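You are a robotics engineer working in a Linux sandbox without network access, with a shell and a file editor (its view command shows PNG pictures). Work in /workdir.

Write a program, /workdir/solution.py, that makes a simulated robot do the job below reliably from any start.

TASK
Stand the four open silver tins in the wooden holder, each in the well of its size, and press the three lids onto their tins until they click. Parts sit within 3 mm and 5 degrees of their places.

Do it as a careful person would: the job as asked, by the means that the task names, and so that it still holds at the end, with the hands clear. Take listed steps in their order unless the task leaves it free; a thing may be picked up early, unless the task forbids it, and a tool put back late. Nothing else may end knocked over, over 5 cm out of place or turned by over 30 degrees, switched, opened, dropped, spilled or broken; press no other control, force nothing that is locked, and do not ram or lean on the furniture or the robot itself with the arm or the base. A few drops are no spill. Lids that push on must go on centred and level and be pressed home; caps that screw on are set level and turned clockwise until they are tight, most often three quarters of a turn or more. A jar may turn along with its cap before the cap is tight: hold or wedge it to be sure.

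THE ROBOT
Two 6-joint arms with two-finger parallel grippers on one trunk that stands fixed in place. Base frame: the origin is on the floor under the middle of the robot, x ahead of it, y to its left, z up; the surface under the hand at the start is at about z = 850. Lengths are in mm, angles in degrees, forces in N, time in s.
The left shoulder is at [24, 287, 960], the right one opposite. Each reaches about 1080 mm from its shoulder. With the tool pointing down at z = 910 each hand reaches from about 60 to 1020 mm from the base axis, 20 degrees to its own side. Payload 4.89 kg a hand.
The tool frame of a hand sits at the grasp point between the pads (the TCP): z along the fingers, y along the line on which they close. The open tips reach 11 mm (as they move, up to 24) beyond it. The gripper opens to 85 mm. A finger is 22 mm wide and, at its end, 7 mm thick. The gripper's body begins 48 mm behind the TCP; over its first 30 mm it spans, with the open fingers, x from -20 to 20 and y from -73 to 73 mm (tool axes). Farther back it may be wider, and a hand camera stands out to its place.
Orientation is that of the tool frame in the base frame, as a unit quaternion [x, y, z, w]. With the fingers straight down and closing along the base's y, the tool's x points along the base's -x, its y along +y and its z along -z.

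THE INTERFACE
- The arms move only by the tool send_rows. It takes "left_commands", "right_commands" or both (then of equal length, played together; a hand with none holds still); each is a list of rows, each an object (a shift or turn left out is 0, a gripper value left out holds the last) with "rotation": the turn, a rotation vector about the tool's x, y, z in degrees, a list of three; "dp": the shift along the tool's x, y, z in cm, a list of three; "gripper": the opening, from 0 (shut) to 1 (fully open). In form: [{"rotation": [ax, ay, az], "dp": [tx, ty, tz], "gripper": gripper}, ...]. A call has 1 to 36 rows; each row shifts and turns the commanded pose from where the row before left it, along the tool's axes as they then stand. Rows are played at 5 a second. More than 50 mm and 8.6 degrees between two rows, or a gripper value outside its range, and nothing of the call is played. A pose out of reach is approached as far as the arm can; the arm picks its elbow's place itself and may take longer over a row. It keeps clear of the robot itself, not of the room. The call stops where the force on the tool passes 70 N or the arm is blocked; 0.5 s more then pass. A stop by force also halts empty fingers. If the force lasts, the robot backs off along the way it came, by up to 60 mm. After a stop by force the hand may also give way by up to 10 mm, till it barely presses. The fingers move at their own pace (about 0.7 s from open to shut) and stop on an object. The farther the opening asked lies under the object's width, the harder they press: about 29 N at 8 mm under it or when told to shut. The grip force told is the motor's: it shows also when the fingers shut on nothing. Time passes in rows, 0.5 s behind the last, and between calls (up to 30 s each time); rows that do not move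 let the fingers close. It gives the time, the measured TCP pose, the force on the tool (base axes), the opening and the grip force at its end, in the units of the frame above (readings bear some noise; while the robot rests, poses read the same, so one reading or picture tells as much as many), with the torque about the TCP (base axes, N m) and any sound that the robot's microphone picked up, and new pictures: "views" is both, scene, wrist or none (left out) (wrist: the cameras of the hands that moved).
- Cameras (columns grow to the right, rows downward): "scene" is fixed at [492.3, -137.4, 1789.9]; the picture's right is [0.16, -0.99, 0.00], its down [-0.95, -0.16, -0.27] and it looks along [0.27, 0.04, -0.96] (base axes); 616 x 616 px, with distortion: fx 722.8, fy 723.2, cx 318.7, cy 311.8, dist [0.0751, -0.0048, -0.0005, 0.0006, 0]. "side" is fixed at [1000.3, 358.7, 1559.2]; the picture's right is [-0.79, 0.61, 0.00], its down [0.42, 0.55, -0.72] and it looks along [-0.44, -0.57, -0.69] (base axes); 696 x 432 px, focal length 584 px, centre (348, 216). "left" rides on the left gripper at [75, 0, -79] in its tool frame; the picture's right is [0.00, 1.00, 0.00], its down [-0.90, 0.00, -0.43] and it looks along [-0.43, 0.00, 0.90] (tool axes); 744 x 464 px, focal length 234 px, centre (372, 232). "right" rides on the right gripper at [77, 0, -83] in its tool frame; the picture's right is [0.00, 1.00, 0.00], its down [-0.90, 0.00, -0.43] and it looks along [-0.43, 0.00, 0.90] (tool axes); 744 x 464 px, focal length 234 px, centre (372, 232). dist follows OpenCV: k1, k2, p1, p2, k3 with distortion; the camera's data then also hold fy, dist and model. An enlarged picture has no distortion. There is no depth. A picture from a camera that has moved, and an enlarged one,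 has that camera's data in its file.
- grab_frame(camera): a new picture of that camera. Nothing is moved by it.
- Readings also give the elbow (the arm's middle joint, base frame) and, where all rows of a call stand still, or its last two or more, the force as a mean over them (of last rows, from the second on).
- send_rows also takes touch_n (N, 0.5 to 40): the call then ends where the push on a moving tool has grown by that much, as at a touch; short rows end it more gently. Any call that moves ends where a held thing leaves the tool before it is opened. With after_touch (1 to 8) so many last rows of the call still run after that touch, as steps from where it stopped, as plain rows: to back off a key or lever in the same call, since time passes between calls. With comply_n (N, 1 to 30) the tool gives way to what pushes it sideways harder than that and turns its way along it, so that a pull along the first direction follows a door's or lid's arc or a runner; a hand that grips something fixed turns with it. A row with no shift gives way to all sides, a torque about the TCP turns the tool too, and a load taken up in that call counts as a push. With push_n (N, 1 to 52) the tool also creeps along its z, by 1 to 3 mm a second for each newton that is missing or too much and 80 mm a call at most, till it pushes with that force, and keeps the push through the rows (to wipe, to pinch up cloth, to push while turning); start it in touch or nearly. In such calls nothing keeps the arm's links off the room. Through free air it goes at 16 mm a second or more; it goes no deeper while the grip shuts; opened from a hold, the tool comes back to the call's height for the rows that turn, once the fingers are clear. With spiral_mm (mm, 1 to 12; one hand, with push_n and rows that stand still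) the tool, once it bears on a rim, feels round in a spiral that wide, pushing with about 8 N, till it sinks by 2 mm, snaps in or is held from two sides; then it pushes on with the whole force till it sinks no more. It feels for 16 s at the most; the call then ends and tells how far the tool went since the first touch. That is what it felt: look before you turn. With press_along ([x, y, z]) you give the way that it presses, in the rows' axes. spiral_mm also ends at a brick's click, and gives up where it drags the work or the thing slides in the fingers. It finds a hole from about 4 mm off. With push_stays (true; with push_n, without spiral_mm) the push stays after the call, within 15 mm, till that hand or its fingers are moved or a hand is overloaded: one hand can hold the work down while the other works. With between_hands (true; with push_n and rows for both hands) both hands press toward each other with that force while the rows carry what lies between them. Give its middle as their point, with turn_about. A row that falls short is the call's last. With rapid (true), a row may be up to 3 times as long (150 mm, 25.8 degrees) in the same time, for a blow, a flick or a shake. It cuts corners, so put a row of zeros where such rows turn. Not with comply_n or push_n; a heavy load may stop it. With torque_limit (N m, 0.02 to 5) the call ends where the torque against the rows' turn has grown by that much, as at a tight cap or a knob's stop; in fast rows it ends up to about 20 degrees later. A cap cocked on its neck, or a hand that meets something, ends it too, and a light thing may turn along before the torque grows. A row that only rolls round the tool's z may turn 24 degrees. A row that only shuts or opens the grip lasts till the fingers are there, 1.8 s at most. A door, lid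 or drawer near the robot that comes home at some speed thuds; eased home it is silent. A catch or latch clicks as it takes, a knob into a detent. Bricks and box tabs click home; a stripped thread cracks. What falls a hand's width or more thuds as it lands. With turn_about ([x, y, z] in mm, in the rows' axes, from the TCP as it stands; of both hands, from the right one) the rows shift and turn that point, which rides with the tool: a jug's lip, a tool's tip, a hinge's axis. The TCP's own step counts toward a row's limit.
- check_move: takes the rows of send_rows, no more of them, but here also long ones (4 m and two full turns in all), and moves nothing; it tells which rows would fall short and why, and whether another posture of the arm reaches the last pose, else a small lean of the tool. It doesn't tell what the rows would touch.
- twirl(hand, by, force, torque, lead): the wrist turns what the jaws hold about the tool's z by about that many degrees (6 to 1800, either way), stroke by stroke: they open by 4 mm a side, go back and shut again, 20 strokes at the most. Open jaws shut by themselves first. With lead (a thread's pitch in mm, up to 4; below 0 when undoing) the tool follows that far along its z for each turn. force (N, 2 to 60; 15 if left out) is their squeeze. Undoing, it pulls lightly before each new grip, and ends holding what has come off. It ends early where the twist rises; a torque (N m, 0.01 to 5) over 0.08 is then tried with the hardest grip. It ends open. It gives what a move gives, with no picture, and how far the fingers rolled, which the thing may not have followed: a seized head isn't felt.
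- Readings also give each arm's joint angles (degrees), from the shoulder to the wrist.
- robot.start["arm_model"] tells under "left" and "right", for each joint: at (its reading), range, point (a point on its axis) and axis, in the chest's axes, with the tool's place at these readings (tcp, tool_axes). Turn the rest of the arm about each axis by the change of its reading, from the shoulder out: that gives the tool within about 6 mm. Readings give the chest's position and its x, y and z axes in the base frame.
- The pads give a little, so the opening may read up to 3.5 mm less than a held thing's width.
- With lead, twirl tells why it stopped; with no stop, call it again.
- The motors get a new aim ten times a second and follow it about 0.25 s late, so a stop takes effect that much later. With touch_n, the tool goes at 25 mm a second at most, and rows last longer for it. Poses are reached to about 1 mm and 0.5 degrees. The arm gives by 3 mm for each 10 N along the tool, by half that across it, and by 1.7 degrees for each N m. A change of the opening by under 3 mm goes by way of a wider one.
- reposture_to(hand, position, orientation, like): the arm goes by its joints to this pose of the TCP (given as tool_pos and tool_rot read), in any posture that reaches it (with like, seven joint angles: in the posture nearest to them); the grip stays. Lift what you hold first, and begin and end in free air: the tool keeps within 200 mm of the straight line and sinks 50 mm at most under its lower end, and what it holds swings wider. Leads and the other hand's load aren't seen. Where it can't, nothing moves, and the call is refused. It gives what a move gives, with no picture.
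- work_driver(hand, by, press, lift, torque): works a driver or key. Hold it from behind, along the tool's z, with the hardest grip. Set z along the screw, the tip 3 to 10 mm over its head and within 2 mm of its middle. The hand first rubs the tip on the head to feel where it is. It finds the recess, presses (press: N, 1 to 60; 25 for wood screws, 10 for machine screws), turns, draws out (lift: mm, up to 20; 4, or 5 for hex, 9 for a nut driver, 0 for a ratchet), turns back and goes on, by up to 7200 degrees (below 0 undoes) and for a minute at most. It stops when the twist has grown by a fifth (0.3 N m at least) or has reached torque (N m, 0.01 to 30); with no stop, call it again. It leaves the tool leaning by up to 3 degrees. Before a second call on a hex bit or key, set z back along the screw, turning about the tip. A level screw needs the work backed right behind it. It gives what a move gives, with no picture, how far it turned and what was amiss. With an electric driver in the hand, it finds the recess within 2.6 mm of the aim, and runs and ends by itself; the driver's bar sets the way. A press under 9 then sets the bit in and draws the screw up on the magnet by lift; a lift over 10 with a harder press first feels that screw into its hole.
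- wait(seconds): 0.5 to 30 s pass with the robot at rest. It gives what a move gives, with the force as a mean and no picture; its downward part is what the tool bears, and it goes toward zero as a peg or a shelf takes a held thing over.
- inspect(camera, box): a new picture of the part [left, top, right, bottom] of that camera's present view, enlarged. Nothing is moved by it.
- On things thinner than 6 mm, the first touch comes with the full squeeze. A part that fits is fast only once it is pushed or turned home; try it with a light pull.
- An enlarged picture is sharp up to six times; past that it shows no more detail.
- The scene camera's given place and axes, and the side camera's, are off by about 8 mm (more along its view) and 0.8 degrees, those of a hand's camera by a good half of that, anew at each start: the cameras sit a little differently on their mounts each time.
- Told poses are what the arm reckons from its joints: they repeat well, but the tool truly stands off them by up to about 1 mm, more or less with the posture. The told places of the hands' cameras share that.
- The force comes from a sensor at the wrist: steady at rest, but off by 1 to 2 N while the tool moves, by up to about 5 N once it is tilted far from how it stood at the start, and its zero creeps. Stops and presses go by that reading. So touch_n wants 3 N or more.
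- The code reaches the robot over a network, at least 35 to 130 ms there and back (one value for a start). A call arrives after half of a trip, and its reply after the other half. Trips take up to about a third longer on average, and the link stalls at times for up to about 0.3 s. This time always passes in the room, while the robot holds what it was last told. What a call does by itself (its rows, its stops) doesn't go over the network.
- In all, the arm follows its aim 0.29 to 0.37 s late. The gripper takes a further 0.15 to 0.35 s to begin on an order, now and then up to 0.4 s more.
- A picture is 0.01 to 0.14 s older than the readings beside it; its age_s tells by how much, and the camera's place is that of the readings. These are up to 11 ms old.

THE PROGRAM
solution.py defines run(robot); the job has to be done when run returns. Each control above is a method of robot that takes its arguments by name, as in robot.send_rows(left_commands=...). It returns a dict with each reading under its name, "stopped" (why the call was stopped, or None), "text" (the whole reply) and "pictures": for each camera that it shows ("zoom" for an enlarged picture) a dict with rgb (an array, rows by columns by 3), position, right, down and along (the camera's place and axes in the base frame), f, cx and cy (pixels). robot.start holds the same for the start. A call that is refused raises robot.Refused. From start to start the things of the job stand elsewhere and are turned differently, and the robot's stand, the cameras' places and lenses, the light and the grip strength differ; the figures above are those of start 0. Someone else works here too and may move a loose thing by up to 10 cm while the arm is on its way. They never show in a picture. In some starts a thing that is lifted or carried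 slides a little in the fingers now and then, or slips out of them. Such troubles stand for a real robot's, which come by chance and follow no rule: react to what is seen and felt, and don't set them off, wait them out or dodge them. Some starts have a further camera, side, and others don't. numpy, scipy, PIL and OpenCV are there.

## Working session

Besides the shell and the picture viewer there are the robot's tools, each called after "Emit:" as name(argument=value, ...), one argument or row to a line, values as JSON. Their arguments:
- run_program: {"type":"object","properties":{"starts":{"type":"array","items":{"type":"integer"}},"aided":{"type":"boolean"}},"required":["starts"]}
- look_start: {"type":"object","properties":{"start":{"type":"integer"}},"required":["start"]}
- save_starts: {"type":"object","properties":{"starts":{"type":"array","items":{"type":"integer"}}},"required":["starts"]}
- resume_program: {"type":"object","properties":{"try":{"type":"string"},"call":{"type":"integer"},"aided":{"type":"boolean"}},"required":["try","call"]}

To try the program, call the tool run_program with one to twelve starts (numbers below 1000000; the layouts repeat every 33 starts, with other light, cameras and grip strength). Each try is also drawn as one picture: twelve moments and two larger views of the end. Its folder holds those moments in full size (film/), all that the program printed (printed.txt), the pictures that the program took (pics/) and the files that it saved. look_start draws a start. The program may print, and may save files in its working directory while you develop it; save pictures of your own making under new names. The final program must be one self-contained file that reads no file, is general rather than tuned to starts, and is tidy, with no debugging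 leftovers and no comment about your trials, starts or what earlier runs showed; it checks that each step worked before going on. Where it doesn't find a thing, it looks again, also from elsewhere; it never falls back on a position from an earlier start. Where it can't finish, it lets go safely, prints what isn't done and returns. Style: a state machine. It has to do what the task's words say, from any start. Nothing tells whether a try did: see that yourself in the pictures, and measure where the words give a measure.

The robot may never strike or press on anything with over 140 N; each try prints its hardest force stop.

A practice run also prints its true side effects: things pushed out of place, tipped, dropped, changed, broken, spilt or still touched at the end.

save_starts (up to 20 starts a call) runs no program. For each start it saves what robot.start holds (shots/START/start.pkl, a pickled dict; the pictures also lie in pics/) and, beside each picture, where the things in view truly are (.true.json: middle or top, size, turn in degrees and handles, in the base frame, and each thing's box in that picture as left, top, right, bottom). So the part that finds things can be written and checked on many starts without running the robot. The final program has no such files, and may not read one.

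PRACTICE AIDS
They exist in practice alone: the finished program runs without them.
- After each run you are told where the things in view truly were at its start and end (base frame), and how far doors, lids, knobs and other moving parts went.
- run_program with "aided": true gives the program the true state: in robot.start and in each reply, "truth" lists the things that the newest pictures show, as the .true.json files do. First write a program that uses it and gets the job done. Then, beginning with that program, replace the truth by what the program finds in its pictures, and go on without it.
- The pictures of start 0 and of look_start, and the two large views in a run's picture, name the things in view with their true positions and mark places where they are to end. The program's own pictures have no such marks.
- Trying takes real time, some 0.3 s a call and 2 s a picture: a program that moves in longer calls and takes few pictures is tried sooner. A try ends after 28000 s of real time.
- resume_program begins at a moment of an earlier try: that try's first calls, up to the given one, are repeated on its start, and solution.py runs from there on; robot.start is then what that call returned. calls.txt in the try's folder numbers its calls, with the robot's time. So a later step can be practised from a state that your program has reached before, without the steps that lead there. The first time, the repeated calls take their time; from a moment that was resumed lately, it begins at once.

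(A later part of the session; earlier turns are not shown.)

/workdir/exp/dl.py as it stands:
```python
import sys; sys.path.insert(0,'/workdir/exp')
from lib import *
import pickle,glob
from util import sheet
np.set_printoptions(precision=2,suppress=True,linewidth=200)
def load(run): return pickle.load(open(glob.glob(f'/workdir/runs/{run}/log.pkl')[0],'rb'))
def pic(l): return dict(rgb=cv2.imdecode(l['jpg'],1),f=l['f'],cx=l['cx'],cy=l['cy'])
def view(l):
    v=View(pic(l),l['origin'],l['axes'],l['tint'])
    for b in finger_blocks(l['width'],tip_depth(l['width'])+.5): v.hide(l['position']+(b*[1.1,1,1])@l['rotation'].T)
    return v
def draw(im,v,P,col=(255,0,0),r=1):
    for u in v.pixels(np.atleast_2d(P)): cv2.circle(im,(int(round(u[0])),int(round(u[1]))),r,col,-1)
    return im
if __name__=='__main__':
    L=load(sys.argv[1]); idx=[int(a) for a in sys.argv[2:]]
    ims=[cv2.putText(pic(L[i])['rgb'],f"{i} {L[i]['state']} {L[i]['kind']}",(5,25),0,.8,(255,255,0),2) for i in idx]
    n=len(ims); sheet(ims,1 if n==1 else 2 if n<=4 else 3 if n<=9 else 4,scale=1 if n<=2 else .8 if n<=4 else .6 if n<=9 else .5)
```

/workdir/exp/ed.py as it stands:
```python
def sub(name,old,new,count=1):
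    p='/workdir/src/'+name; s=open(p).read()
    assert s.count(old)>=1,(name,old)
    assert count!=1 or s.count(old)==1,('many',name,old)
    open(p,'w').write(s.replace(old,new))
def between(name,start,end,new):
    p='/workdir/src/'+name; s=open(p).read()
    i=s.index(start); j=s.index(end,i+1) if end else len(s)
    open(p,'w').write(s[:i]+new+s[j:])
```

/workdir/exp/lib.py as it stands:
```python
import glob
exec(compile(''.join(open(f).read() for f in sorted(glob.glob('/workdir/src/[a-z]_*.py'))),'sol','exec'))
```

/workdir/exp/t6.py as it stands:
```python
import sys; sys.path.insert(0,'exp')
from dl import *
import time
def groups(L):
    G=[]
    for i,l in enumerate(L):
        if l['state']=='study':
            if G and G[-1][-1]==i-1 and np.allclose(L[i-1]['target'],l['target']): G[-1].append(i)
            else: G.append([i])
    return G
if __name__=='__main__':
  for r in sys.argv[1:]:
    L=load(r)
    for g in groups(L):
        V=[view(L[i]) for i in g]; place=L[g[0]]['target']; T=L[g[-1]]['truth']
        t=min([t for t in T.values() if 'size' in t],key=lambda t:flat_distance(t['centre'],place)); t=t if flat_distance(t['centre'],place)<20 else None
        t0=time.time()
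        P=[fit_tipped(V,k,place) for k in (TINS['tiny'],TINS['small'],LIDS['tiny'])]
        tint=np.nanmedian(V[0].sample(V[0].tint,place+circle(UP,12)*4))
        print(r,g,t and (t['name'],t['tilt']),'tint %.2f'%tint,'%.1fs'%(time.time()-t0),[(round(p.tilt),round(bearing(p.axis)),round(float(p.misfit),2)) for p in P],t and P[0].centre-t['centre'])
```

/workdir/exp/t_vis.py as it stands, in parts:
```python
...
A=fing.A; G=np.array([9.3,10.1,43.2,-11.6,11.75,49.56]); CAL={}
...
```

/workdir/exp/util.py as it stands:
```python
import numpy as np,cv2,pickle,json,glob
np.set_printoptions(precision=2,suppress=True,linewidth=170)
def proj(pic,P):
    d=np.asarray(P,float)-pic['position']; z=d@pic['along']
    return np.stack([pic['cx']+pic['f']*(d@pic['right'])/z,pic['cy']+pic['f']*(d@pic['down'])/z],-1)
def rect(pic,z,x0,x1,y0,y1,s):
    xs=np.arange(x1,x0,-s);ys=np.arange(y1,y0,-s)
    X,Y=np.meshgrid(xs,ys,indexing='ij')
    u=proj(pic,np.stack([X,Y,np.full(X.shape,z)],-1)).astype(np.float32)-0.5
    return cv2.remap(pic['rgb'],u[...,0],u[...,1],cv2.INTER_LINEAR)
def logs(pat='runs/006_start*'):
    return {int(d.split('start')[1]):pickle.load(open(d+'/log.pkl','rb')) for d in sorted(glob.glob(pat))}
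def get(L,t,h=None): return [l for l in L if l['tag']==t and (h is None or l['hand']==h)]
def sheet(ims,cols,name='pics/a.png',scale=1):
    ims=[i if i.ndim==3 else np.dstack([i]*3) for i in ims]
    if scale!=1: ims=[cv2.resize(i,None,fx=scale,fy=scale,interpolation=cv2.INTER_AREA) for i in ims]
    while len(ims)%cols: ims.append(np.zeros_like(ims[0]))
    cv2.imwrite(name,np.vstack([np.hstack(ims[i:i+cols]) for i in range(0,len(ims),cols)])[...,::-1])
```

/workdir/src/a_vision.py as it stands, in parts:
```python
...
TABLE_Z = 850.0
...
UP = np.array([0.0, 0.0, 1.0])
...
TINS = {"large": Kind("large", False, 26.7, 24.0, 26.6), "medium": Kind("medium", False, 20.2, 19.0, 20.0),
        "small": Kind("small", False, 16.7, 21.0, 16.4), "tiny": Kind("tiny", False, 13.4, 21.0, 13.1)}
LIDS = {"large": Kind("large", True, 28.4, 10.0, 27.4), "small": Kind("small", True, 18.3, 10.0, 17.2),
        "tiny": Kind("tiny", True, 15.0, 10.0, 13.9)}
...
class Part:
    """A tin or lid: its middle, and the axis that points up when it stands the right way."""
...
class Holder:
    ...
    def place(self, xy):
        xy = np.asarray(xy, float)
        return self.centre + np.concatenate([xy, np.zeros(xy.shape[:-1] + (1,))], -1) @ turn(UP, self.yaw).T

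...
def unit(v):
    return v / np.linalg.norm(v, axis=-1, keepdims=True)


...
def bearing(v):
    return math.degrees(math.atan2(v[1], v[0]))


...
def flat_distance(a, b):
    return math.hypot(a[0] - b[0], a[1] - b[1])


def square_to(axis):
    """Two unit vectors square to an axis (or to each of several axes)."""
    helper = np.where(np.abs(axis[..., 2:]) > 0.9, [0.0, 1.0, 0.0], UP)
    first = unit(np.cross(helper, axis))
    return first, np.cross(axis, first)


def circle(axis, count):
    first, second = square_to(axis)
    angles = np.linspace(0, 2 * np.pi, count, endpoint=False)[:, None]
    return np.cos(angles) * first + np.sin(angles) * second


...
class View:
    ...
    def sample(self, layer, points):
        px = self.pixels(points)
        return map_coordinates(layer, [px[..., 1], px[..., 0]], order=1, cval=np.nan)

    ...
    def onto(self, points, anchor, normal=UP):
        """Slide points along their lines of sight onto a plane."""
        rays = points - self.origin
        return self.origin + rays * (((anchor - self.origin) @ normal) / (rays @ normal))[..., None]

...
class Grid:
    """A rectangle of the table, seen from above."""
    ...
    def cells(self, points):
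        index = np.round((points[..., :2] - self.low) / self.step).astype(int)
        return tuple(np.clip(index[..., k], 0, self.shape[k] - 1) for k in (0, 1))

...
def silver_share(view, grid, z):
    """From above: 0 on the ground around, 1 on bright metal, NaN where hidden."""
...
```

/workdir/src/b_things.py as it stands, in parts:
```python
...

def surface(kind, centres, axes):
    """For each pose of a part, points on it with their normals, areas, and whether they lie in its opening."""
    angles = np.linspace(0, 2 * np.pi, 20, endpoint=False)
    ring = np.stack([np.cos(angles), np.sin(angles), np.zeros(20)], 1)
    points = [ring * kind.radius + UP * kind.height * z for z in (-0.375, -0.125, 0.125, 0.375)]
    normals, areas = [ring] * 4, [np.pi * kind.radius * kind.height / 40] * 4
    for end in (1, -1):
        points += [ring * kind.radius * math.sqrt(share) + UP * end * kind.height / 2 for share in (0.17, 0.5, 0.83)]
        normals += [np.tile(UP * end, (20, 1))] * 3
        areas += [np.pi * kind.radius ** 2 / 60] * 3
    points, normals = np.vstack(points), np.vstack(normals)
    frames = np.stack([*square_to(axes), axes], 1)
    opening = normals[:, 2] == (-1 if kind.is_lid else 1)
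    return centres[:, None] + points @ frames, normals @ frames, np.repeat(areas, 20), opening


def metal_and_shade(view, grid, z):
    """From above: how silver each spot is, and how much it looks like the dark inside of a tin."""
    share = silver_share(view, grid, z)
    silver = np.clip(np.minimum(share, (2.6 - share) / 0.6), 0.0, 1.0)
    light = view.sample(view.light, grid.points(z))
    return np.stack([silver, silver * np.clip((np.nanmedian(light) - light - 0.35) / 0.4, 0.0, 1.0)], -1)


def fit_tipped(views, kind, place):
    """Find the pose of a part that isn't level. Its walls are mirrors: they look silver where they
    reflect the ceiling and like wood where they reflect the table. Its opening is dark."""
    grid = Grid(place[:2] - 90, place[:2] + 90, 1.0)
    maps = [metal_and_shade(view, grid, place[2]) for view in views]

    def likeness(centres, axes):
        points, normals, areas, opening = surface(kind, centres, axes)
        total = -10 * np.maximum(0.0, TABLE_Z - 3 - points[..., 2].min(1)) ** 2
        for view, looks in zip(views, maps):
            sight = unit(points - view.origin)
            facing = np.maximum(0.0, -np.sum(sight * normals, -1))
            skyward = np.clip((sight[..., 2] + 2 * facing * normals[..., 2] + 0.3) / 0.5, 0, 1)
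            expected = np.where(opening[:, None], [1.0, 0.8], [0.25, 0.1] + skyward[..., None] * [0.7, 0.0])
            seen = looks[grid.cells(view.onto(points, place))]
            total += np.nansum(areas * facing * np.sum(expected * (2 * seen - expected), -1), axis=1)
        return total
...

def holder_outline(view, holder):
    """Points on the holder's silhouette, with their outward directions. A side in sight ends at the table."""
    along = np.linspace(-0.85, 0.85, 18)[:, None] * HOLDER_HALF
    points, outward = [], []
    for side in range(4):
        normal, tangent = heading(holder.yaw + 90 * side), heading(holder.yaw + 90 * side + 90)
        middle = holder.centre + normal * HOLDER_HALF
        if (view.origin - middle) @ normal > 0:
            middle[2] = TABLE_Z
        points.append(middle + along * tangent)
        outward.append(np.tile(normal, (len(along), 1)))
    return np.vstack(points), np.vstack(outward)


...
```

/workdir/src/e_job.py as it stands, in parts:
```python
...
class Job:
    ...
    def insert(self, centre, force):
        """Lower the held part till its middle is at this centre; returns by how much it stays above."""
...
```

```bash
cd /workdir && python3 exp/t6.py 008_start9; python3 - <<'E'
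import sys; sys.path.insert(0,'exp')
from dl import *
from t6 import groups
L=load('008_start9'); G=groups(L); print(G)
T=L[G[2][-1]]['truth']
for k,t in T.items(): print(k,{a:b for a,b in t.items() if a not in('box',)})
E
```

```text
008_start9 [51, 52] None tint 0.27 1.4s [(109, 96, 0.6), (151, -169, 0.67), (26, 9, 0.57)] None
008_start9 [53, 54] None tint 0.26 1.1s [(115, -33, 0.66), (153, 180, 0.73), (28, 9, 0.59)] None
008_start9 [55, 56, 57] ('tiny silver tin', 89) tint 0.27 1.7s [(89, 6, 0.16), (134, 175, 0.4), (55, -175, 0.24)] [ 1.18 -1.25 -2.62]
008_start9 [60, 61, 62] ('tiny silver tin', 89) tint 0.28 1.7s [(93, -140, 0.14), (127, 133, 0.34), (33, -59, 0.26)] [ 1.63  0.21 -2.47]
008_start9 [65, 66, 67] ('tiny silver tin', 89) tint 0.29 1.6s [(93, -138, 0.18), (130, 138, 0.38), (33, -56, 0.28)] [ 0.55 -0.28 -2.15]
008_start9 [77, 78] None tint 0.27 1.1s [(115, -37, 0.61), (150, -169, 0.67), (26, 6, 0.57)] None
008_start9 [81, 82] None tint 0.27 1.1s [(114, -35, 0.64), (149, -162, 0.7), (25, 12, 0.59)] None
008_start9 [83, 84] None tint 0.26 1.1s [(115, -33, 0.73), (153, 175, 0.76), (29, -6, 0.69)] None
008_start9 [85, 86] None tint 0.24 1.1s [(113, -33, 0.7), (154, 133, 0.71), (22, -1, 0.67)] None
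008_start9 [87] None tint 0.24 0.6s [(122, -77, 0.63), (129, -86, 0.66), (20, -21, 0.65)] None
008_start9 [88, 89] None tint 0.23 1.2s [(161, -140, 0.52), (97, -13, 0.55), (97, 167, 0.6)] None
008_start9 [90, 91] None tint 0.28 1.1s [(107, 45, 0.56), (154, -169, 0.62), (68, -160, 0.61)] None
008_start9 [92, 93] None tint 0.27 1.2s [(118, -1, 0.6), (151, -176, 0.63), (0, 53, 0.56)] None
008_start9 [94, 95, 96] None tint 0.20 1.7s [(121, 19, 0.73), (120, 26, 0.75), (38, -17, 0.75)] None
008_start9 [97] None tint 0.26 0.6s [(64, -125, 0.67), (120, 27, 0.63), (62, -170, 0.68)] None
008_start9 [98, 99] None tint 0.24 1.1s [(156, 2, 0.69), (147, -38, 0.63), (60, 159, 0.66)] None
008_start9 [100] None tint 0.08 0.7s [(86, 47, 0.86), (165, 132, 0.93), (22, -160, 0.81)] None
008_start9 [101, 102] ('blue binder clip', 3) tint 0.93 1.2s [(153, 147, 0.97), (151, 156, 1.19), (30, -19, 0.85)] [-0.71  0.13  7.82]
008_start9 [105, 106] ('blue binder clip', 3) tint 0.79 1.1s [(154, 144, 0.9), (156, 154, 1.27), (31, -22, 0.84)] [-2.03  1.55  8.36]
008_start9 [109, 110] ('blue binder clip', 3) tint 0.90 1.1s [(151, 154, 0.94), (153, 158, 1.28), (30, -34, 0.89)] [-0.72 -0.5   7.68]
008_start9 [113, 114] ('blue binder clip', 3) tint 0.87 1.1s [(152, 142, 0.94), (152, 156, 1.17), (32, -18, 0.83)] [-2.81  0.79  7.74]
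008_start9 [117, 118] ('blue binder clip', 3) tint 0.91 1.1s [(154, 134, 0.97), (153, 149, 1.31), (30, -35, 0.84)] [-1.22  0.42  7.37]
008_start9 [121, 122] ('blue binder clip', 3) tint 0.86 1.1s [(152, 142, 0.89), (151, 158, 1.1), (30, -37, 0.81)] [-2.67  0.67  7.72]
[[51, 52], [53, 54], [55, 56, 57], [60, 61, 62], [65, 66, 67], [77, 78], [81, 82], [83, 84], [85, 86], [87], [88, 89], [90, 91], [92, 93], [94, 95, 96], [97], [98, 99], [100], [101, 102], [105, 106], [109, 110], [113, 114], [117, 118], [121, 122]]
tiny silver tin {'name': 'tiny silver tin', 'centre': [725.0, -258.0, 863.0], 'size': [27.0, 27.0, 21.0], 'yaw': 94.0, 'tilt': 89, 'foot_top_z': [844.0, 881.0]}
small silver tin {'name': 'small silver tin', 'centre': [839.0, 7.0, 874.0], 'size': [33.0, 33.0, 21.0], 'yaw': 60.0, 'tilt': 0, 'foot_top_z': [863.0, 885.0]}
silver disc tin {'name': 'silver disc tin', 'centre': [561.0, 0.0, 859.0], 'size': [40.0, 40.0, 19.0], 'yaw': 24.0, 'tilt': 0, 'foot_top_z': [850.0, 869.0]}
large silver tin {'name': 'large silver tin', 'centre': [910.0, 8.0, 876.0], 'size': [54.0, 54.0, 24.0], 'yaw': -87.0, 'tilt': 0, 'foot_top_z': [863.0, 888.0]}
tiny silver lid {'name': 'tiny silver lid', 'centre': [717.0, -61.0, 855.0], 'size': [30.0, 30.0, 10.0], 'yaw': -95.0, 'tilt': 0, 'foot_top_z': [850.0, 860.0]}
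small silver lid {'name': 'small silver lid', 'centre': [759.0, 8.0, 855.0], 'size': [36.0, 36.0, 10.0], 'yaw': -104.0, 'tilt': 0, 'foot_top_z': [850.0, 860.0]}
large silver lid {'name': 'large silver lid', 'centre': [727.0, 104.0, 855.0], 'size': [57.0, 57.0, 10.0], 'yaw': -82.0, 'tilt': 0, 'foot_top_z': [850.0, 860.0]}
glass bowl {'name': 'glass bowl', 'centre': [799.0, -384.0, 890.0], 'size': [105.0, 105.0, 56.0], 'yaw': -90.0, 'tilt': 0, 'foot_top_z': [862.0, 918.0]}
small binder clip jaw {'name': 'small binder clip jaw', 'centre': [819.0, -397.0, 879.0], 'moves': 'turns', 'axis': [0.23, 0.97, 0.03], 'pivot': [824.0, -399.0, 881.0], 'now': -0.0, 'shut_open': [0.0, 38.0]}
pick-up magnet {'name': 'pick-up magnet', 'centre': [740.0, 170.0, 872.0], 'size': [25.0, 25.0, 45.0], 'yaw': -90.0, 'tilt': 0, 'foot_top_z': [850.0, 895.0]}
small binder clip lever {'name': 'small binder clip lever', 'centre': [802.0, -393.0, 876.0], 'moves': 'turns', 'axis': [-0.23, -0.97, -0.03], 'pivot': [813.0, -396.0, 876.0], 'now': -0.0, 'shut_open': [0.0, 160.0]}
small binder clip {'name': 'small binder clip', 'centre': [819.0, -397.0, 877.0], 'size': [19.0, 12.0, 8.0], 'yaw': 77.0, 'tilt': 3, 'foot_top_z': [872.0, 882.0]}
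kitchen scale tare button {'name': 'kitchen scale tare button', 'centre': [764.0, 245.0, 869.0], 'handles': [[764.0, 245.0, 871.0]], 'moves': 'slides', 'axis': [0.0, 0.0, -1.0], 'now': -0.0, 'shut_open': [0.0, 2.0]}
cell tester test button {'name': 'cell tester test button', 'centre': [790.0, 444.0, 876.0], 'handles': [[790.0, 444.0, 879.0]], 'moves': 'slides', 'axis': [0.0, 0.0, -1.0], 'now': -0.0, 'shut_open': [0.0, 5.0]}
cell tester {'name': 'cell tester', 'centre': [769.0, 475.0, 862.0], 'size': [90.0, 92.0, 24.0], 'yaw': -90.0, 'tilt': 0, 'foot_top_z': [850.0, 874.0]}
kitchen scale {'name': 'kitchen scale', 'centre': [850.0, 300.0, 859.0], 'size': [170.0, 220.0, 18.0], 'yaw': -90.0, 'tilt': 0, 'foot_top_z': [850.0, 868.0]}
aa battery {'name': 'aa battery', 'centre': [737.0, 600.0, 857.0], 'size': [50.0, 14.0, 15.0], 'yaw': -82.0, 'tilt': 13, 'foot_top_z': [848.0, 866.0]}
plywood base board {'name': 'plywood base board', 'centre': [919.0, -245.0, 856.0], 'size': [315.0, 335.0, 12.0], 'yaw': -85.0, 'tilt': 0, 'foot_top_z': [850.0, 862.0]}
wooden disc holder {'name': 'wooden disc holder', 'centre': [874.0, 44.0, 861.0], 'size': [144.0, 144.0, 22.0], 'yaw': -90.0, 'tilt': 0, 'foot_top_z': [850.0, 872.0]}
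bend of the ribbon cable {'name': 'bend of the ribbon cable', 'centre': [1028.0, -512.0, 889.0], 'moves': 'turns', 'axis': [0.38, -0.92, 0.05], 'pivot': [1045.0, -515.0, 915.0], 'now': -0.0, 'shut_open': [-80.0, 80.0]}
blue binder clip jaw {'name': 'blue binder clip jaw', 'centre': [983.0, 140.0, 856.0], 'moves': 'turns', 'axis': [-0.87, -0.5, 0.0], 'pivot': [980.0, 145.0, 859.0], 'now': -0.0, 'shut_open': [0.0, 38.0]}
blue binder clip {'name': 'blue binder clip', 'centre': [983.0, 140.0, 854.0], 'size': [19.0, 12.0, 8.0], 'yaw': -150.0, 'tilt': 3, 'foot_top_z': [849.0, 859.0]}
blue binder clip lever {'name': 'blue binder clip lever', 'centre': [991.0, 125.0, 852.0], 'moves': 'turns', 'axis': [0.87, 0.5, 0.0], 'pivot': [986.0, 135.0, 853.0], 'now': -0.0, 'shut_open': [0.0, 160.0]}
eraser {'name': 'eraser', 'centre': [985.0, 245.0, 856.0], 'size': [62.0, 22.0, 12.0], 'yaw': -82.0, 'tilt': 0, 'foot_top_z': [850.0, 862.0]}
large binder clip {'name': 'large binder clip', 'centre': [1104.0, 205.0, 877.0], 'size': [32.0, 20.0, 14.0], 'yaw': -60.0, 'tilt': 4, 'foot_top_z': [869.0, 884.0]}
large binder clip jaw {'name': 'large binder clip jaw', 'centre': [1105.0, 205.0, 880.0], 'moves': 'turns', 'axis': [0.5, -0.87, 0.0], 'pivot': [1096.0, 200.0, 884.0], 'now': -0.0, 'shut_open': [0.0, 38.0]}
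left clip arm {'name': 'left clip arm', 'centre': [1228.0, -154.0, 938.0], 'handles': [[1229.0, -148.0, 947.0]], 'moves': 'turns', 'axis': [1.0, 0.0, 0.0], 'pivot': [1230.0, -157.0, 928.0], 'now': -0.0, 'shut_open': [-50.0, 60.0]}
magnifier {'name': 'magnifier', 'centre': [1230.0, -217.0, 982.0], 'handles': [[1231.0, -183.0, 984.0]], 'moves': 'turns', 'axis': [0.0, 0.96, 0.28], 'pivot': [1230.0, -269.0, 968.0], 'now': 0.0, 'shut_open': [-60.0, 35.0]}
helping hands stand {'name': 'helping hands stand', 'centre': [1232.0, -226.0, 897.0], 'size': [58.0, 52.0, 55.0], 'yaw': -90.0, 'tilt': 0, 'foot_top_z': [870.0, 925.0]}
tied cable bundle {'name': 'tied cable bundle', 'centre': [907.0, -482.0, 861.0], 'size': [101.0, 126.0, 18.0], 'yaw': -90.0, 'tilt': 5, 'foot_top_z': [847.0, 875.0]}
hub lead plug {'name': 'hub lead plug', 'centre': [1098.0, -470.0, 869.0], 'size': [8.0, 16.0, 35.0], 'yaw': 31.0, 'tilt': 90, 'foot_top_z': [865.0, 874.0]}
red magnet lead {'name': 'red magnet lead', 'centre': [1014.0, -505.0, 859.0], 'corners': [[1074.0, -677.0, 856.0], [992.0, -283.0, 863.0], [966.0, -313.0, 863.0], [1040.0, -686.0, 858.0]], 'top_z': 863.0}
```

```bash
cd /workdir && python3 exp/dl.py 008_start9 55 56 57 60 61 62 65 66 67
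```

```text
(no output)
```

View /workdir/pics/a.png

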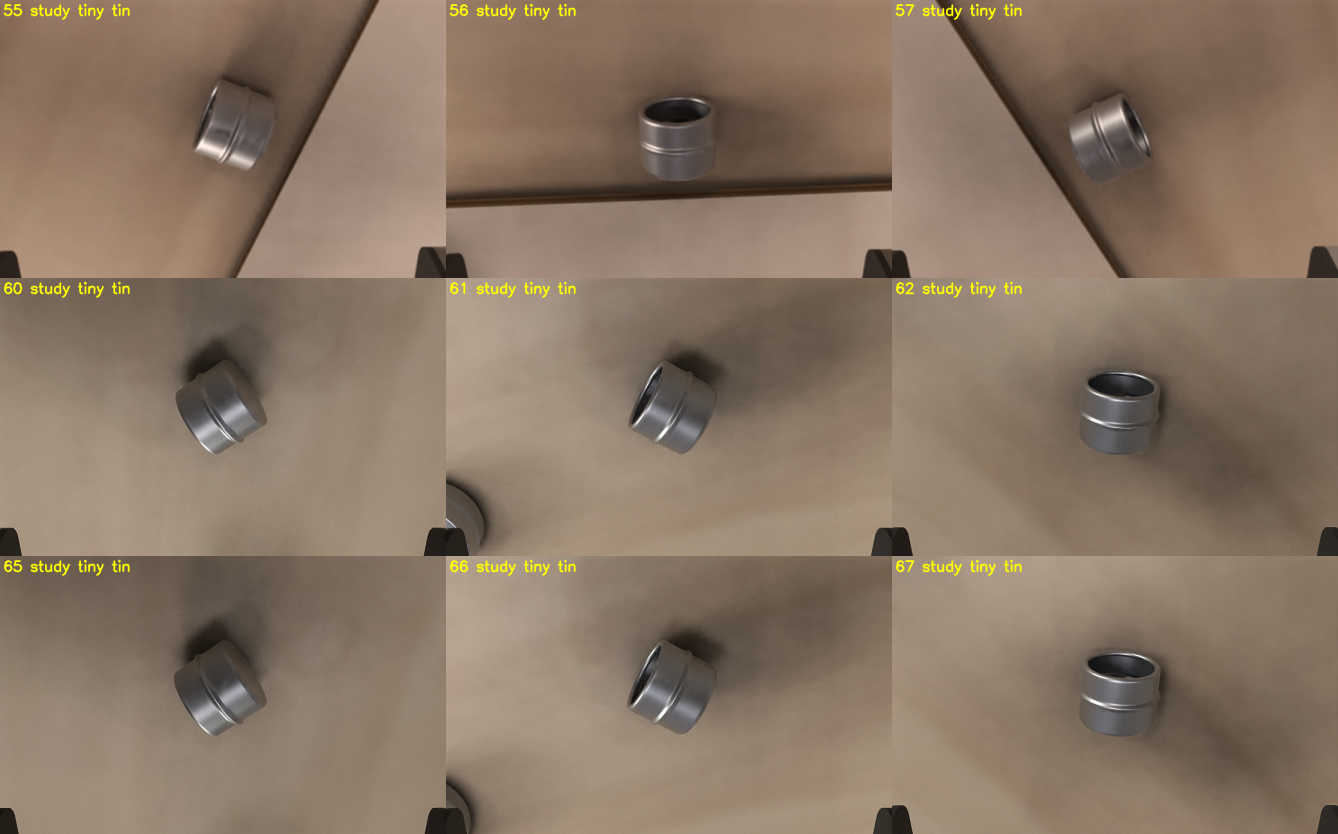

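```bash
cd /workdir && cat exp/t5.py | head -40; cat exp/t4.py | head -40; python3 - <<'E'
import pickle
L=pickle.load(open('runs/006_start0/log.pkl','rb'))
print(type(L), [ (l.get('tag') or l.get('name')) for l in L] if isinstance(L,list) else list(L))
print(L[0].keys())
E
```

```text
import sys; sys.path.insert(0,'exp')
from t_vis import *
acc=[]
for s,L in A.items():
    T=L[-1]['truth']; H0=np.array(T['pick-up magnet']['centre'])+[135,-125,0]; H0[2]=872
    for h in('right','left'):
        for tag in('holder 135','holder 65'):
            for l in get(L,tag,h):
                V=view(s,l); F=fit_holder([V],Holder(H0,0.),(6,2))
                g=np.arange(-85,85,.2); P=F.place(lattice(g,g,[0])[:,:2]).reshape(len(g),len(g),3)
                im=V.sample(V.light,P); im-=np.nanmedian(im[350:500,350:500]); acc.append(im)
m=np.nanmean(acc,0); im=np.nan_to_num(m*170+190).clip(0,255).astype(np.uint8); im=np.dstack([im]*3)
im2=im.copy()
for k,t in TINS.items():
    x,y=WELLS[k]; cv2.circle(im2,(int((y+85)*5),int((x+85)*5)),int((t.radius+.9)*5),(255,0,0),1)
cv2.rectangle(im2,(65,65),(785,785),(255,0,0),1)
sheet([im,im2],2); np.save('exp/holder_mean.npy',m)
import sys; sys.path.insert(0,'exp')
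from t_vis import *
for s,L in A.items():
    for h in('right','left'):
        p=get(L,'finger85',h)[0]['pic']; v,_=fing.fcal(h,p,G); c=fing.cam(h,v,p)
        o,ax,t=calibrate_camera(p)
        V1=View(p,o,ax); V2=View(p,c['position'],fing.camR(c))
        P=np.array([[0,0,15.],[0,0,70]])
        print(s,h,o-CAMERA_AT,o-c['position'],np.degrees(Rotation.from_matrix(ax.T@fing.camR(c)).as_rotvec()),(V1.pixels(P)-V2.pixels(P)).ravel()*[.2,.2,.3,.3],round(t,2))
<class 'list'> ['finger85', 'finger42', 'finger8', 'survey0', 'surveyfull', 'survey1', 'ba', 'ba', 'ba', 'ba', 'ba', 'ba', 'tiny silver tin 135', 'tiny silver tin 65', 'small silver tin 135', 'small silver tin 65', 'silver disc tin 135', 'silver disc tin 65', 'large silver tin 135', 'large silver tin 65', 'holder 135', 'holder 65', 'finger85', 'finger42', 'finger8', 'survey0', 'surveyfull', 'survey1', 'ba', 'ba', 'ba', 'ba', 'ba', 'ba', 'tiny silver lid 135', 'tiny silver lid 65', 'small silver lid 135', 'small silver lid 65', 'large silver lid 135', 'large silver lid 65', 'holder 135', 'holder 65']
dict_keys(['tag', 'hand', 'pic', 'read', 'truth'])
```

```bash
cd /workdir && cat exp/t_vis.py | head -50; cat exp/t3.py | head -30; cat exp/t2.py | head -30
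```

```text
import sys; sys.path.insert(0,'exp'); sys.path.insert(0,'src')
from lib import *
import fing
from util import logs,get,sheet
import pickle,time
A=fing.A; G=np.array([9.3,10.1,43.2,-11.6,11.75,49.56]); CAL={}
def tip(w): return float(np.interp(w,[0,15,28,36,45,57,70,85],[24.1,24.6,24.1,23.2,22,19.8,16.4,11]))
def view(s,l):
    h=l['hand']
    if (s,h) not in CAL:
        p=get(A[s],'finger85',h)[0]['pic']; v,_=fing.fcal(h,p,G); c=fing.cam(h,v,p)
        CAL[s,h]=(c['position'],fing.camR(c),np.median(fing.chroma(p['rgb'])[:200]))
    t,Rc,t0=CAL[s,h]; P,R=fing.tool(l); V=View(l['pic'],P+R@t,R@Rc,t0); w=l['read'][h+'_width']
    for sg in(-1,1):
        V.hide(P+np.vstack([lattice([-12,12],sg*(w/2+np.array([0,8])),[tip(w)+.5,-30]),lattice([-9,9],[sg*(w/2+15)],[tip(w)-7,-30])])@R.T)
        V.hide(P+lattice([-20,20],sg*np.array([w/2+5,75]),[tip(w)-30,-60])@R.T)
    return V
def truth(l,c):
    ts=[t for n,t in l['truth'].items() if 'size' in t]
    t=min(ts,key=lambda t:flat_distance(t['centre'],c)); return t if flat_distance(t['centre'],c)<15 else None
if __name__=='__main__':
  for s,L in A.items():
    for h in('right','left'):
        a,b=get(L,'survey0',h)[0],get(L,'survey1',h)[0]; V=[view(s,a),view(s,b)]; t0=time.time()
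        D,O=silver_things(*V); print(s,h,'%.1fs'%(time.time()-t0),'others',[(o.round().tolist(),(truth(b,o) or {}).get('name')) for o in O])
        for d in D:
            t=truth(b,d.centre)
            print('    ',t['name'].replace('silver ','') if t else ('??',d.centre), d.centre-[*t['centre'][:2],t['foot_top_z'][1]] if t else '','r %.2f sh %.2f rough %.2f'%(d.radius,d.share,roughness(V,d)))
import sys; sys.path.insert(0,'exp')
from t_vis import *
for s,L in A.items():
    for h in('right','left'):
        a,b=get(L,'survey0',h)[0],get(L,'survey1',h)[0]; V=[view(s,a),view(s,b)]
        D,O=silver_things(*V)
        for o in O:
            t=truth(b,o); t0=time.time()
            P=sorted([fit_tipped(V,k,o) for k in KINDS],key=lambda p:p.misfit)
            print(s,h,o.round(),t and t['name'],'%.1fs'%(time.time()-t0),[(str(p.kind),round(p.tilt),round(bearing(p.axis)),round(p.misfit,2),round(p.centre[2]-p.half_height)) for p in P[:3]])
    if s in(0,9,17):
        a,b=get(L,'tiny silver tin 135')[0],get(L,'tiny silver tin 65')[0]; t=a['truth']['tiny silver tin']; print(t)
        for V in ([view(s,a),view(s,b)],[view(s,b),view(s,get(L,'survey0','right')[0]),view(s,get(L,'survey1','right')[0])]):
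          for k in (TINS['tiny'],TINS['small'],LIDS['tiny']):
            p=fit_tipped(V,k,np.array(t['centre'])+[2,-3,3]); print('    ',k,p.centre-t['centre'],round(p.tilt),round(bearing(p.axis)),round(p.misfit,2))
import sys; sys.path.insert(0,'exp')
from t_vis import *
ims=[]
for s,L in A.items():
    T=L[-1]['truth']; H0=np.array(T['pick-up magnet']['centre'])+[135,-125,0]; H0[2]=872
    for h in('right','left'):
        a,b=get(L,'survey0',h)[0],get(L,'survey1',h)[0]; V=[view(s,a),view(s,b)]; t0=time.time()
        H=find_holder(V); B=find_bowls(V)
        print(s,h,'holder',H and (H.centre-H0,round(H.yaw,2),[round(well_contrast(V,replace(H,yaw=H.yaw+90*k)),3) for k in range(4)]),'bowls',B,T['glass bowl']['centre'])
        for tag in('holder 135','holder 65'):
            for l in get(L,tag,h):
                F=fit_holder([view(s,l)],Holder(H0+[2,-2,0],1.),(6,2)); print('     ',tag,F and (F.centre-H0,round(F.yaw,2)))
        D,O=silver_things(*V)
        for d in D:
            P=sorted(level_parts(V,d),key=lambda p:p.misfit); t=truth(b,d.centre)
            ok=t and t['name'].replace('silver ','').replace('disc','medium')==str(P[0].kind) and P[0].tilt==0
            if not ok or P[1].misfit-P[0].misfit<4 or P[0].misfit>4: print('     ',t and t['name'],[(str(p.kind),p.tilt,round(p.misfit,1)) for p in P[:2]])
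            if ok:
                for v in V: v.hide(P[0].outline(3))
        G=ground_heights(V); im=np.nan_to_num((G-840)*4.5).clip(0,255).astype(np.uint8)
        for c in B: cv2.circle(im,tuple(int(k) for k in WORK_AREA.cells(c))[::-1],26,255)
        ims.append(im)
sheet(ims,3)
```

```bash
cd /workdir && cat > /tmp/v.py <<'E'
import sys; sys.path.insert(0,'exp')
import pickle,numpy as np,cv2
from util import sheet
ims=[]
for s in (0,9,17):
    L=pickle.load(open(f'runs/006_start{s}/log.pkl','rb'))
    for l in L:
        if l['tag'].startswith('tiny silver tin'): ims.append(l['pic']['rgb'])
sheet(ims,3,scale=.6)
E
python3 /tmp/v.py
```

```text
(no output)
```

View /workdir/pics/a.png

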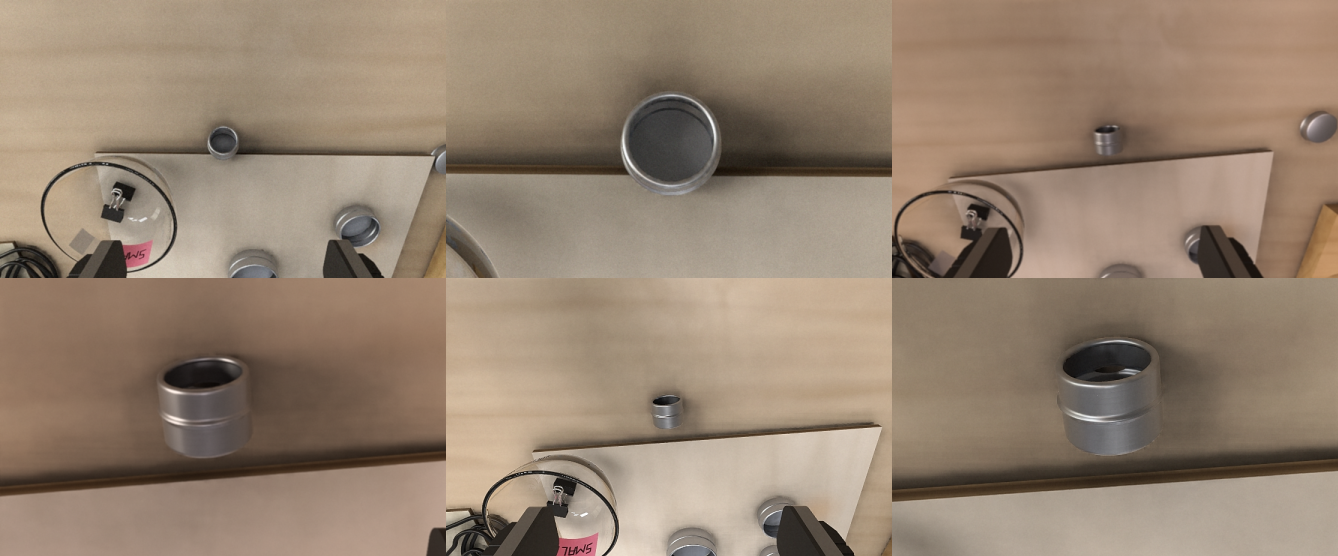

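```bash
cd /workdir && python3 - <<'E'
import sys; sys.path.insert(0,'exp')
from ed import *
between('b_things.py','def surface(kind','def holder_outline','''def surface(kind, centres, axes):
    """For each pose of a part, points on it with their normals, areas, and whether they lie in its opening."""
    ring = circle(UP, 20)
    points = [ring * kind.radius + UP * kind.height * z for z in (-0.375, -0.125, 0.125, 0.375)]
    normals, areas = [ring] * 4, [np.pi * kind.radius * kind.height / 40] * 4
    for end in (1, -1):
        points += [ring * kind.radius * math.sqrt(share) + UP * end * kind.height / 2 for share in (0.17, 0.5, 0.83)]
        normals += [np.tile(UP * end, (20, 1))] * 3
        areas += [np.pi * kind.radius ** 2 / 60] * 3
    points, normals = np.vstack(points), np.vstack(normals)
    frames = np.stack([*square_to(axes), axes], 1)
    opening = normals[:, 2] == (-1 if kind.is_lid else 1)
    return centres[:, None] + points @ frames, normals @ frames, np.repeat(areas, 20), opening


def opening_shade(views, part):
    """Positive if the end that should be open looks dark, negative if it looks bright, 0 if it is out of sight."""
    outward = -part.axis if part.kind.is_lid else part.axis
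    ring = circle(outward, 12) * part.kind.radius
    points = part.centre + outward * part.kind.height / 2 + np.vstack([0.3 * ring, 0.6 * ring])
    darkness = [np.nanmedian(view.light) - np.median(view.sample(view.light, points)) for view in views]
    facing = [max(0.0, unit(view.origin - part.centre) @ outward - 0.15) for view in views]
    return float(np.nansum(np.multiply(facing, np.subtract(darkness, OPENING_SHADE))))


def fit_tipped(views, kind, place):
    """Find the pose of a part that isn't level. Its walls are mirrors: they look silver where they
    reflect the ceiling and like wood where they reflect the table."""
    grid = Grid(place[:2] - 90, place[:2] + 90, 1.0)
    shares = [silver_share(view, grid, place[2]) for view in views]
    maps = [np.clip(np.minimum(share, (2.6 - share) / 0.6), 0.0, 1.0) for share in shares]

    def likeness(centres, axes):
        points, normals, areas, opening = surface(kind, centres, axes)
        total = -10 * np.maximum(0.0, TABLE_Z - 1 - points[..., 2].min(1)) ** 2
        for view, silver in zip(views, maps):
            sight = unit(points - view.origin)
            facing = np.maximum(0.0, -np.sum(sight * normals, -1))
            skyward = np.clip((sight[..., 2] + 2 * facing * normals[..., 2] + 0.3) / 0.5, 0, 1)
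            expected = np.maximum(0.25 + 0.7 * skyward, 0.7 * opening)
            seen = silver[grid.cells(view.onto(points, place))]
            total += np.nansum(areas * facing * expected * (2 * seen - expected), axis=1)
        return total

    random = np.random.default_rng(1)
    centres, axes = place + random.normal(0, 4, (1500, 3)), unit(random.normal(size=(1500, 3)))
    for spread in (1.0, 0.8, 0.6, 0.45, 0.3, 0.2, 0.15, 0.1):
        best = np.argsort(-likeness(centres, axes))[:50].repeat(10)
        centres = centres[best] + random.normal(0, 2.5 * spread, (500, 3))
        axes = unit(axes[best] + random.normal(0, 0.2 * spread, (500, 3))) * random.choice([1, 1, 1, -1], (500, 1))
    scores = likeness(centres, axes)
    centre, axis, explicable = centres[scores.argmax()], axes[scores.argmax()], 1.0
    for view, silver in zip(views, maps):
        around = np.linalg.norm(grid.points(place[2]) - view.onto(centre, place), axis=-1) < kind.radius + 20
        explicable += np.nansum(silver[around & (silver > 0.3)] ** 2) * unit(view.origin - place)[2]
    ways = [Part(kind, centre, sign * axis, 1 - scores.max() / explicable) for sign in (1, -1)]
    return max(ways, key=lambda part: opening_shade(views, part))


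''')
sub('a_vision.py','''-0.27

''','''-0.27
OPENING_SHADE = 0.55        # seen from the side, a tin's inside is darker than the table by more than this

''')
E
cat > exp/t6.py <<'E'
import sys; sys.path.insert(0,'exp')
from dl import *
import time
def groups(L):
    G=[]
    for i,l in enumerate(L):
        if l['state']=='study':
            if G and G[-1][-1]==i-1 and np.allclose(L[i-1]['target'],l['target']): G[-1].append(i)
            else: G.append([i])
    return G
def shades(V,p):
    out=[]
    for sg in(1,-1):
        o=sg*p.axis; ring=circle(o,12)*p.kind.radius; P=p.centre+o*p.kind.height/2+np.vstack([.3*ring,.6*ring])
        out.append([(round(float(unit(v.origin-p.centre)@o),2),round(float(np.nanmedian(v.light)-np.median(v.sample(v.light,P))),2)) for v in V if unit(v.origin-p.centre)@o>.1])
    return out
if __name__=='__main__':
  for r in sys.argv[1:]:
    L=load(r)
    for g in groups(L):
        V=[view(L[i]) for i in g]; place=L[g[0]]['target']; T=L[g[-1]]['truth']
        t=min([t for t in T.values() if 'size' in t],key=lambda t:flat_distance(t['centre'],place)) if T else None; t=t if t and flat_distance(t['centre'],place)<20 else None
        t0=time.time()
        P=[fit_tipped(V,k,place) for k in (TINS['tiny'],TINS['small'],LIDS['tiny'])]
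        print(r,g,t and (t['name'],t['tilt']),'%.1fs'%(time.time()-t0),[(round(p.tilt),round(bearing(p.axis)),round(float(p.misfit),2)) for p in P],t and P[0].centre-t['centre'],shades(V,P[0]) if P[0].misfit<.4 else '')
E
python3 exp/t6.py 008_start9 | head -12
cat > /tmp/t7.py <<'E'
import sys; sys.path.insert(0,'exp')
from t_vis import *
from t6 import shades
for s in (0,9,17):
    L=A[s]
    a,b=get(L,'tiny silver tin 135')[0],get(L,'tiny silver tin 65')[0]; t=a['truth']['tiny silver tin']; print(t)
    V=[view(s,a),view(s,b)]
    for k in (TINS['tiny'],TINS['small'],LIDS['tiny']):
        p=fit_tipped(V,k,np.array(t['centre'])+[2,-3,3]); print('    ',k,p.centre-t['centre'],round(p.tilt),round(bearing(p.axis)),round(p.misfit,2),shades(V,p))
E
python3 /tmp/t7.py quat
```

```text
008_start9 [51, 52] None 0.9s [(113, 105, 0.59), (151, -166, 0.67), (26, 7, 0.56)] None 
008_start9 [53, 54] None 0.8s [(116, -35, 0.66), (152, -177, 0.72), (27, 3, 0.57)] None 
008_start9 [55, 56, 57] ('tiny silver tin', 89) 1.1s [(93, -176, 0.09), (135, 179, 0.39), (67, -163, 0.19)] [ 1.02 -0.85 -0.87] [[(0.11, 0.85), (0.38, 1.35), (0.17, 0.9)], []]
008_start9 [60, 61, 62] ('tiny silver tin', 89) 1.1s [(90, -138, 0.07), (135, 158, 0.29), (33, -52, 0.19)] [ 0.56 -0.54 -0.36] [[(0.19, 0.9), (0.4, 0.92)], [(0.25, 0.58)]]
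008_start9 [65, 66, 67] ('tiny silver tin', 89) 1.1s [(91, -134, 0.09), (134, 162, 0.33), (33, -55, 0.21)] [ 0.06 -0.87  0.55] [[(0.16, 1.19), (0.4, 0.92)], [(0.28, 0.59)]]
008_start9 [77, 78] None 0.8s [(116, -38, 0.6), (151, -167, 0.68), (26, 10, 0.54)] None 
008_start9 [81, 82] None 0.8s [(114, -37, 0.61), (150, -166, 0.68), (26, 13, 0.56)] None 
008_start9 [83, 84] None 0.8s [(113, -4, 0.71), (153, 178, 0.75), (26, 1, 0.67)] None 
008_start9 [85, 86] None 0.8s [(115, -64, 0.67), (155, 163, 0.68), (24, -6, 0.65)] None 
008_start9 [87] None 0.5s [(120, -74, 0.63), (129, -86, 0.66), (20, -9, 0.65)] None 
008_start9 [88, 89] None 0.8s [(100, 51, 0.48), (97, -8, 0.55), (103, 167, 0.56)] None 
008_start9 [90, 91] None 0.8s [(101, 52, 0.51), (153, -173, 0.61), (73, -46, 0.58)] None 
{'name': 'tiny silver tin', 'centre': [720.0, -320.0, 866.0], 'size': [27.0, 27.0, 21.0], 'yaw': -80.0, 'tilt': 37, 'foot_top_z': [848.0, 884.0]}
     tiny tin [ 3.68 -0.17 -1.19] 55 -179 0.11 [[(0.82, 0.89), (0.89, 0.71)], []]
     small tin [ 1.2  -2.01  1.48] 128 166 0.16 [[], [(0.31, 0.3), (0.19, 0.08)]]
     tiny lid [ 1.95  0.38 -2.4 ] 124 14 0.04 [[], [(0.8, 0.9), (0.87, 0.71)]]
{'name': 'tiny silver tin', 'centre': [725.0, -258.0, 863.0], 'size': [27.0, 27.0, 21.0], 'yaw': 94.0, 'tilt': 89, 'foot_top_z': [844.0, 881.0]}
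     tiny tin [-0.24 -0.7   1.3 ] 95 180 0.1 [[(0.24, 1.19), (0.35, 1.27)], []]
     small tin [-1.07  1.96  3.48] 99 -85 0.22 [[], [(0.19, 0.6), (0.19, 0.43)]]
     tiny lid [ 0.95  0.21 -0.26] 46 -108 0.14 [[(0.72, 0.23), (0.71, 0.2)], []]
{'name': 'tiny silver tin', 'centre': [674.0, -142.0, 863.0], 'size': [27.0, 27.0, 21.0], 'yaw': -85.0, 'tilt': 89, 'foot_top_z': [844.0, 881.0]}
     tiny tin [ 1.05 -0.21 -0.11] 94 -172 0.15 [[(0.32, 1.3), (0.44, 1.09)], []]
     small tin [1.97 0.13 3.93] 141 -174 0.34 [[], [(0.46, 0.38), (0.33, 0.17)]]
     tiny lid [ 1.63  0.3  -1.01] 48 -114 0.14 [[(0.74, 0.21), (0.74, 0.19)], []]
```

```bash
cd /workdir && python3 - <<'E'
import sys; sys.path.insert(0,'exp')
from dl import *
ims=[]
for r in ('008_start0','008_start17','008_start9','007_start29'):
    L=load(r)
    ims+=[pic(l)['rgb'] for l in L if l['state']=='cal']
print(len(ims)); sheet(ims,4,scale=.45)
E
```

```text
15
```

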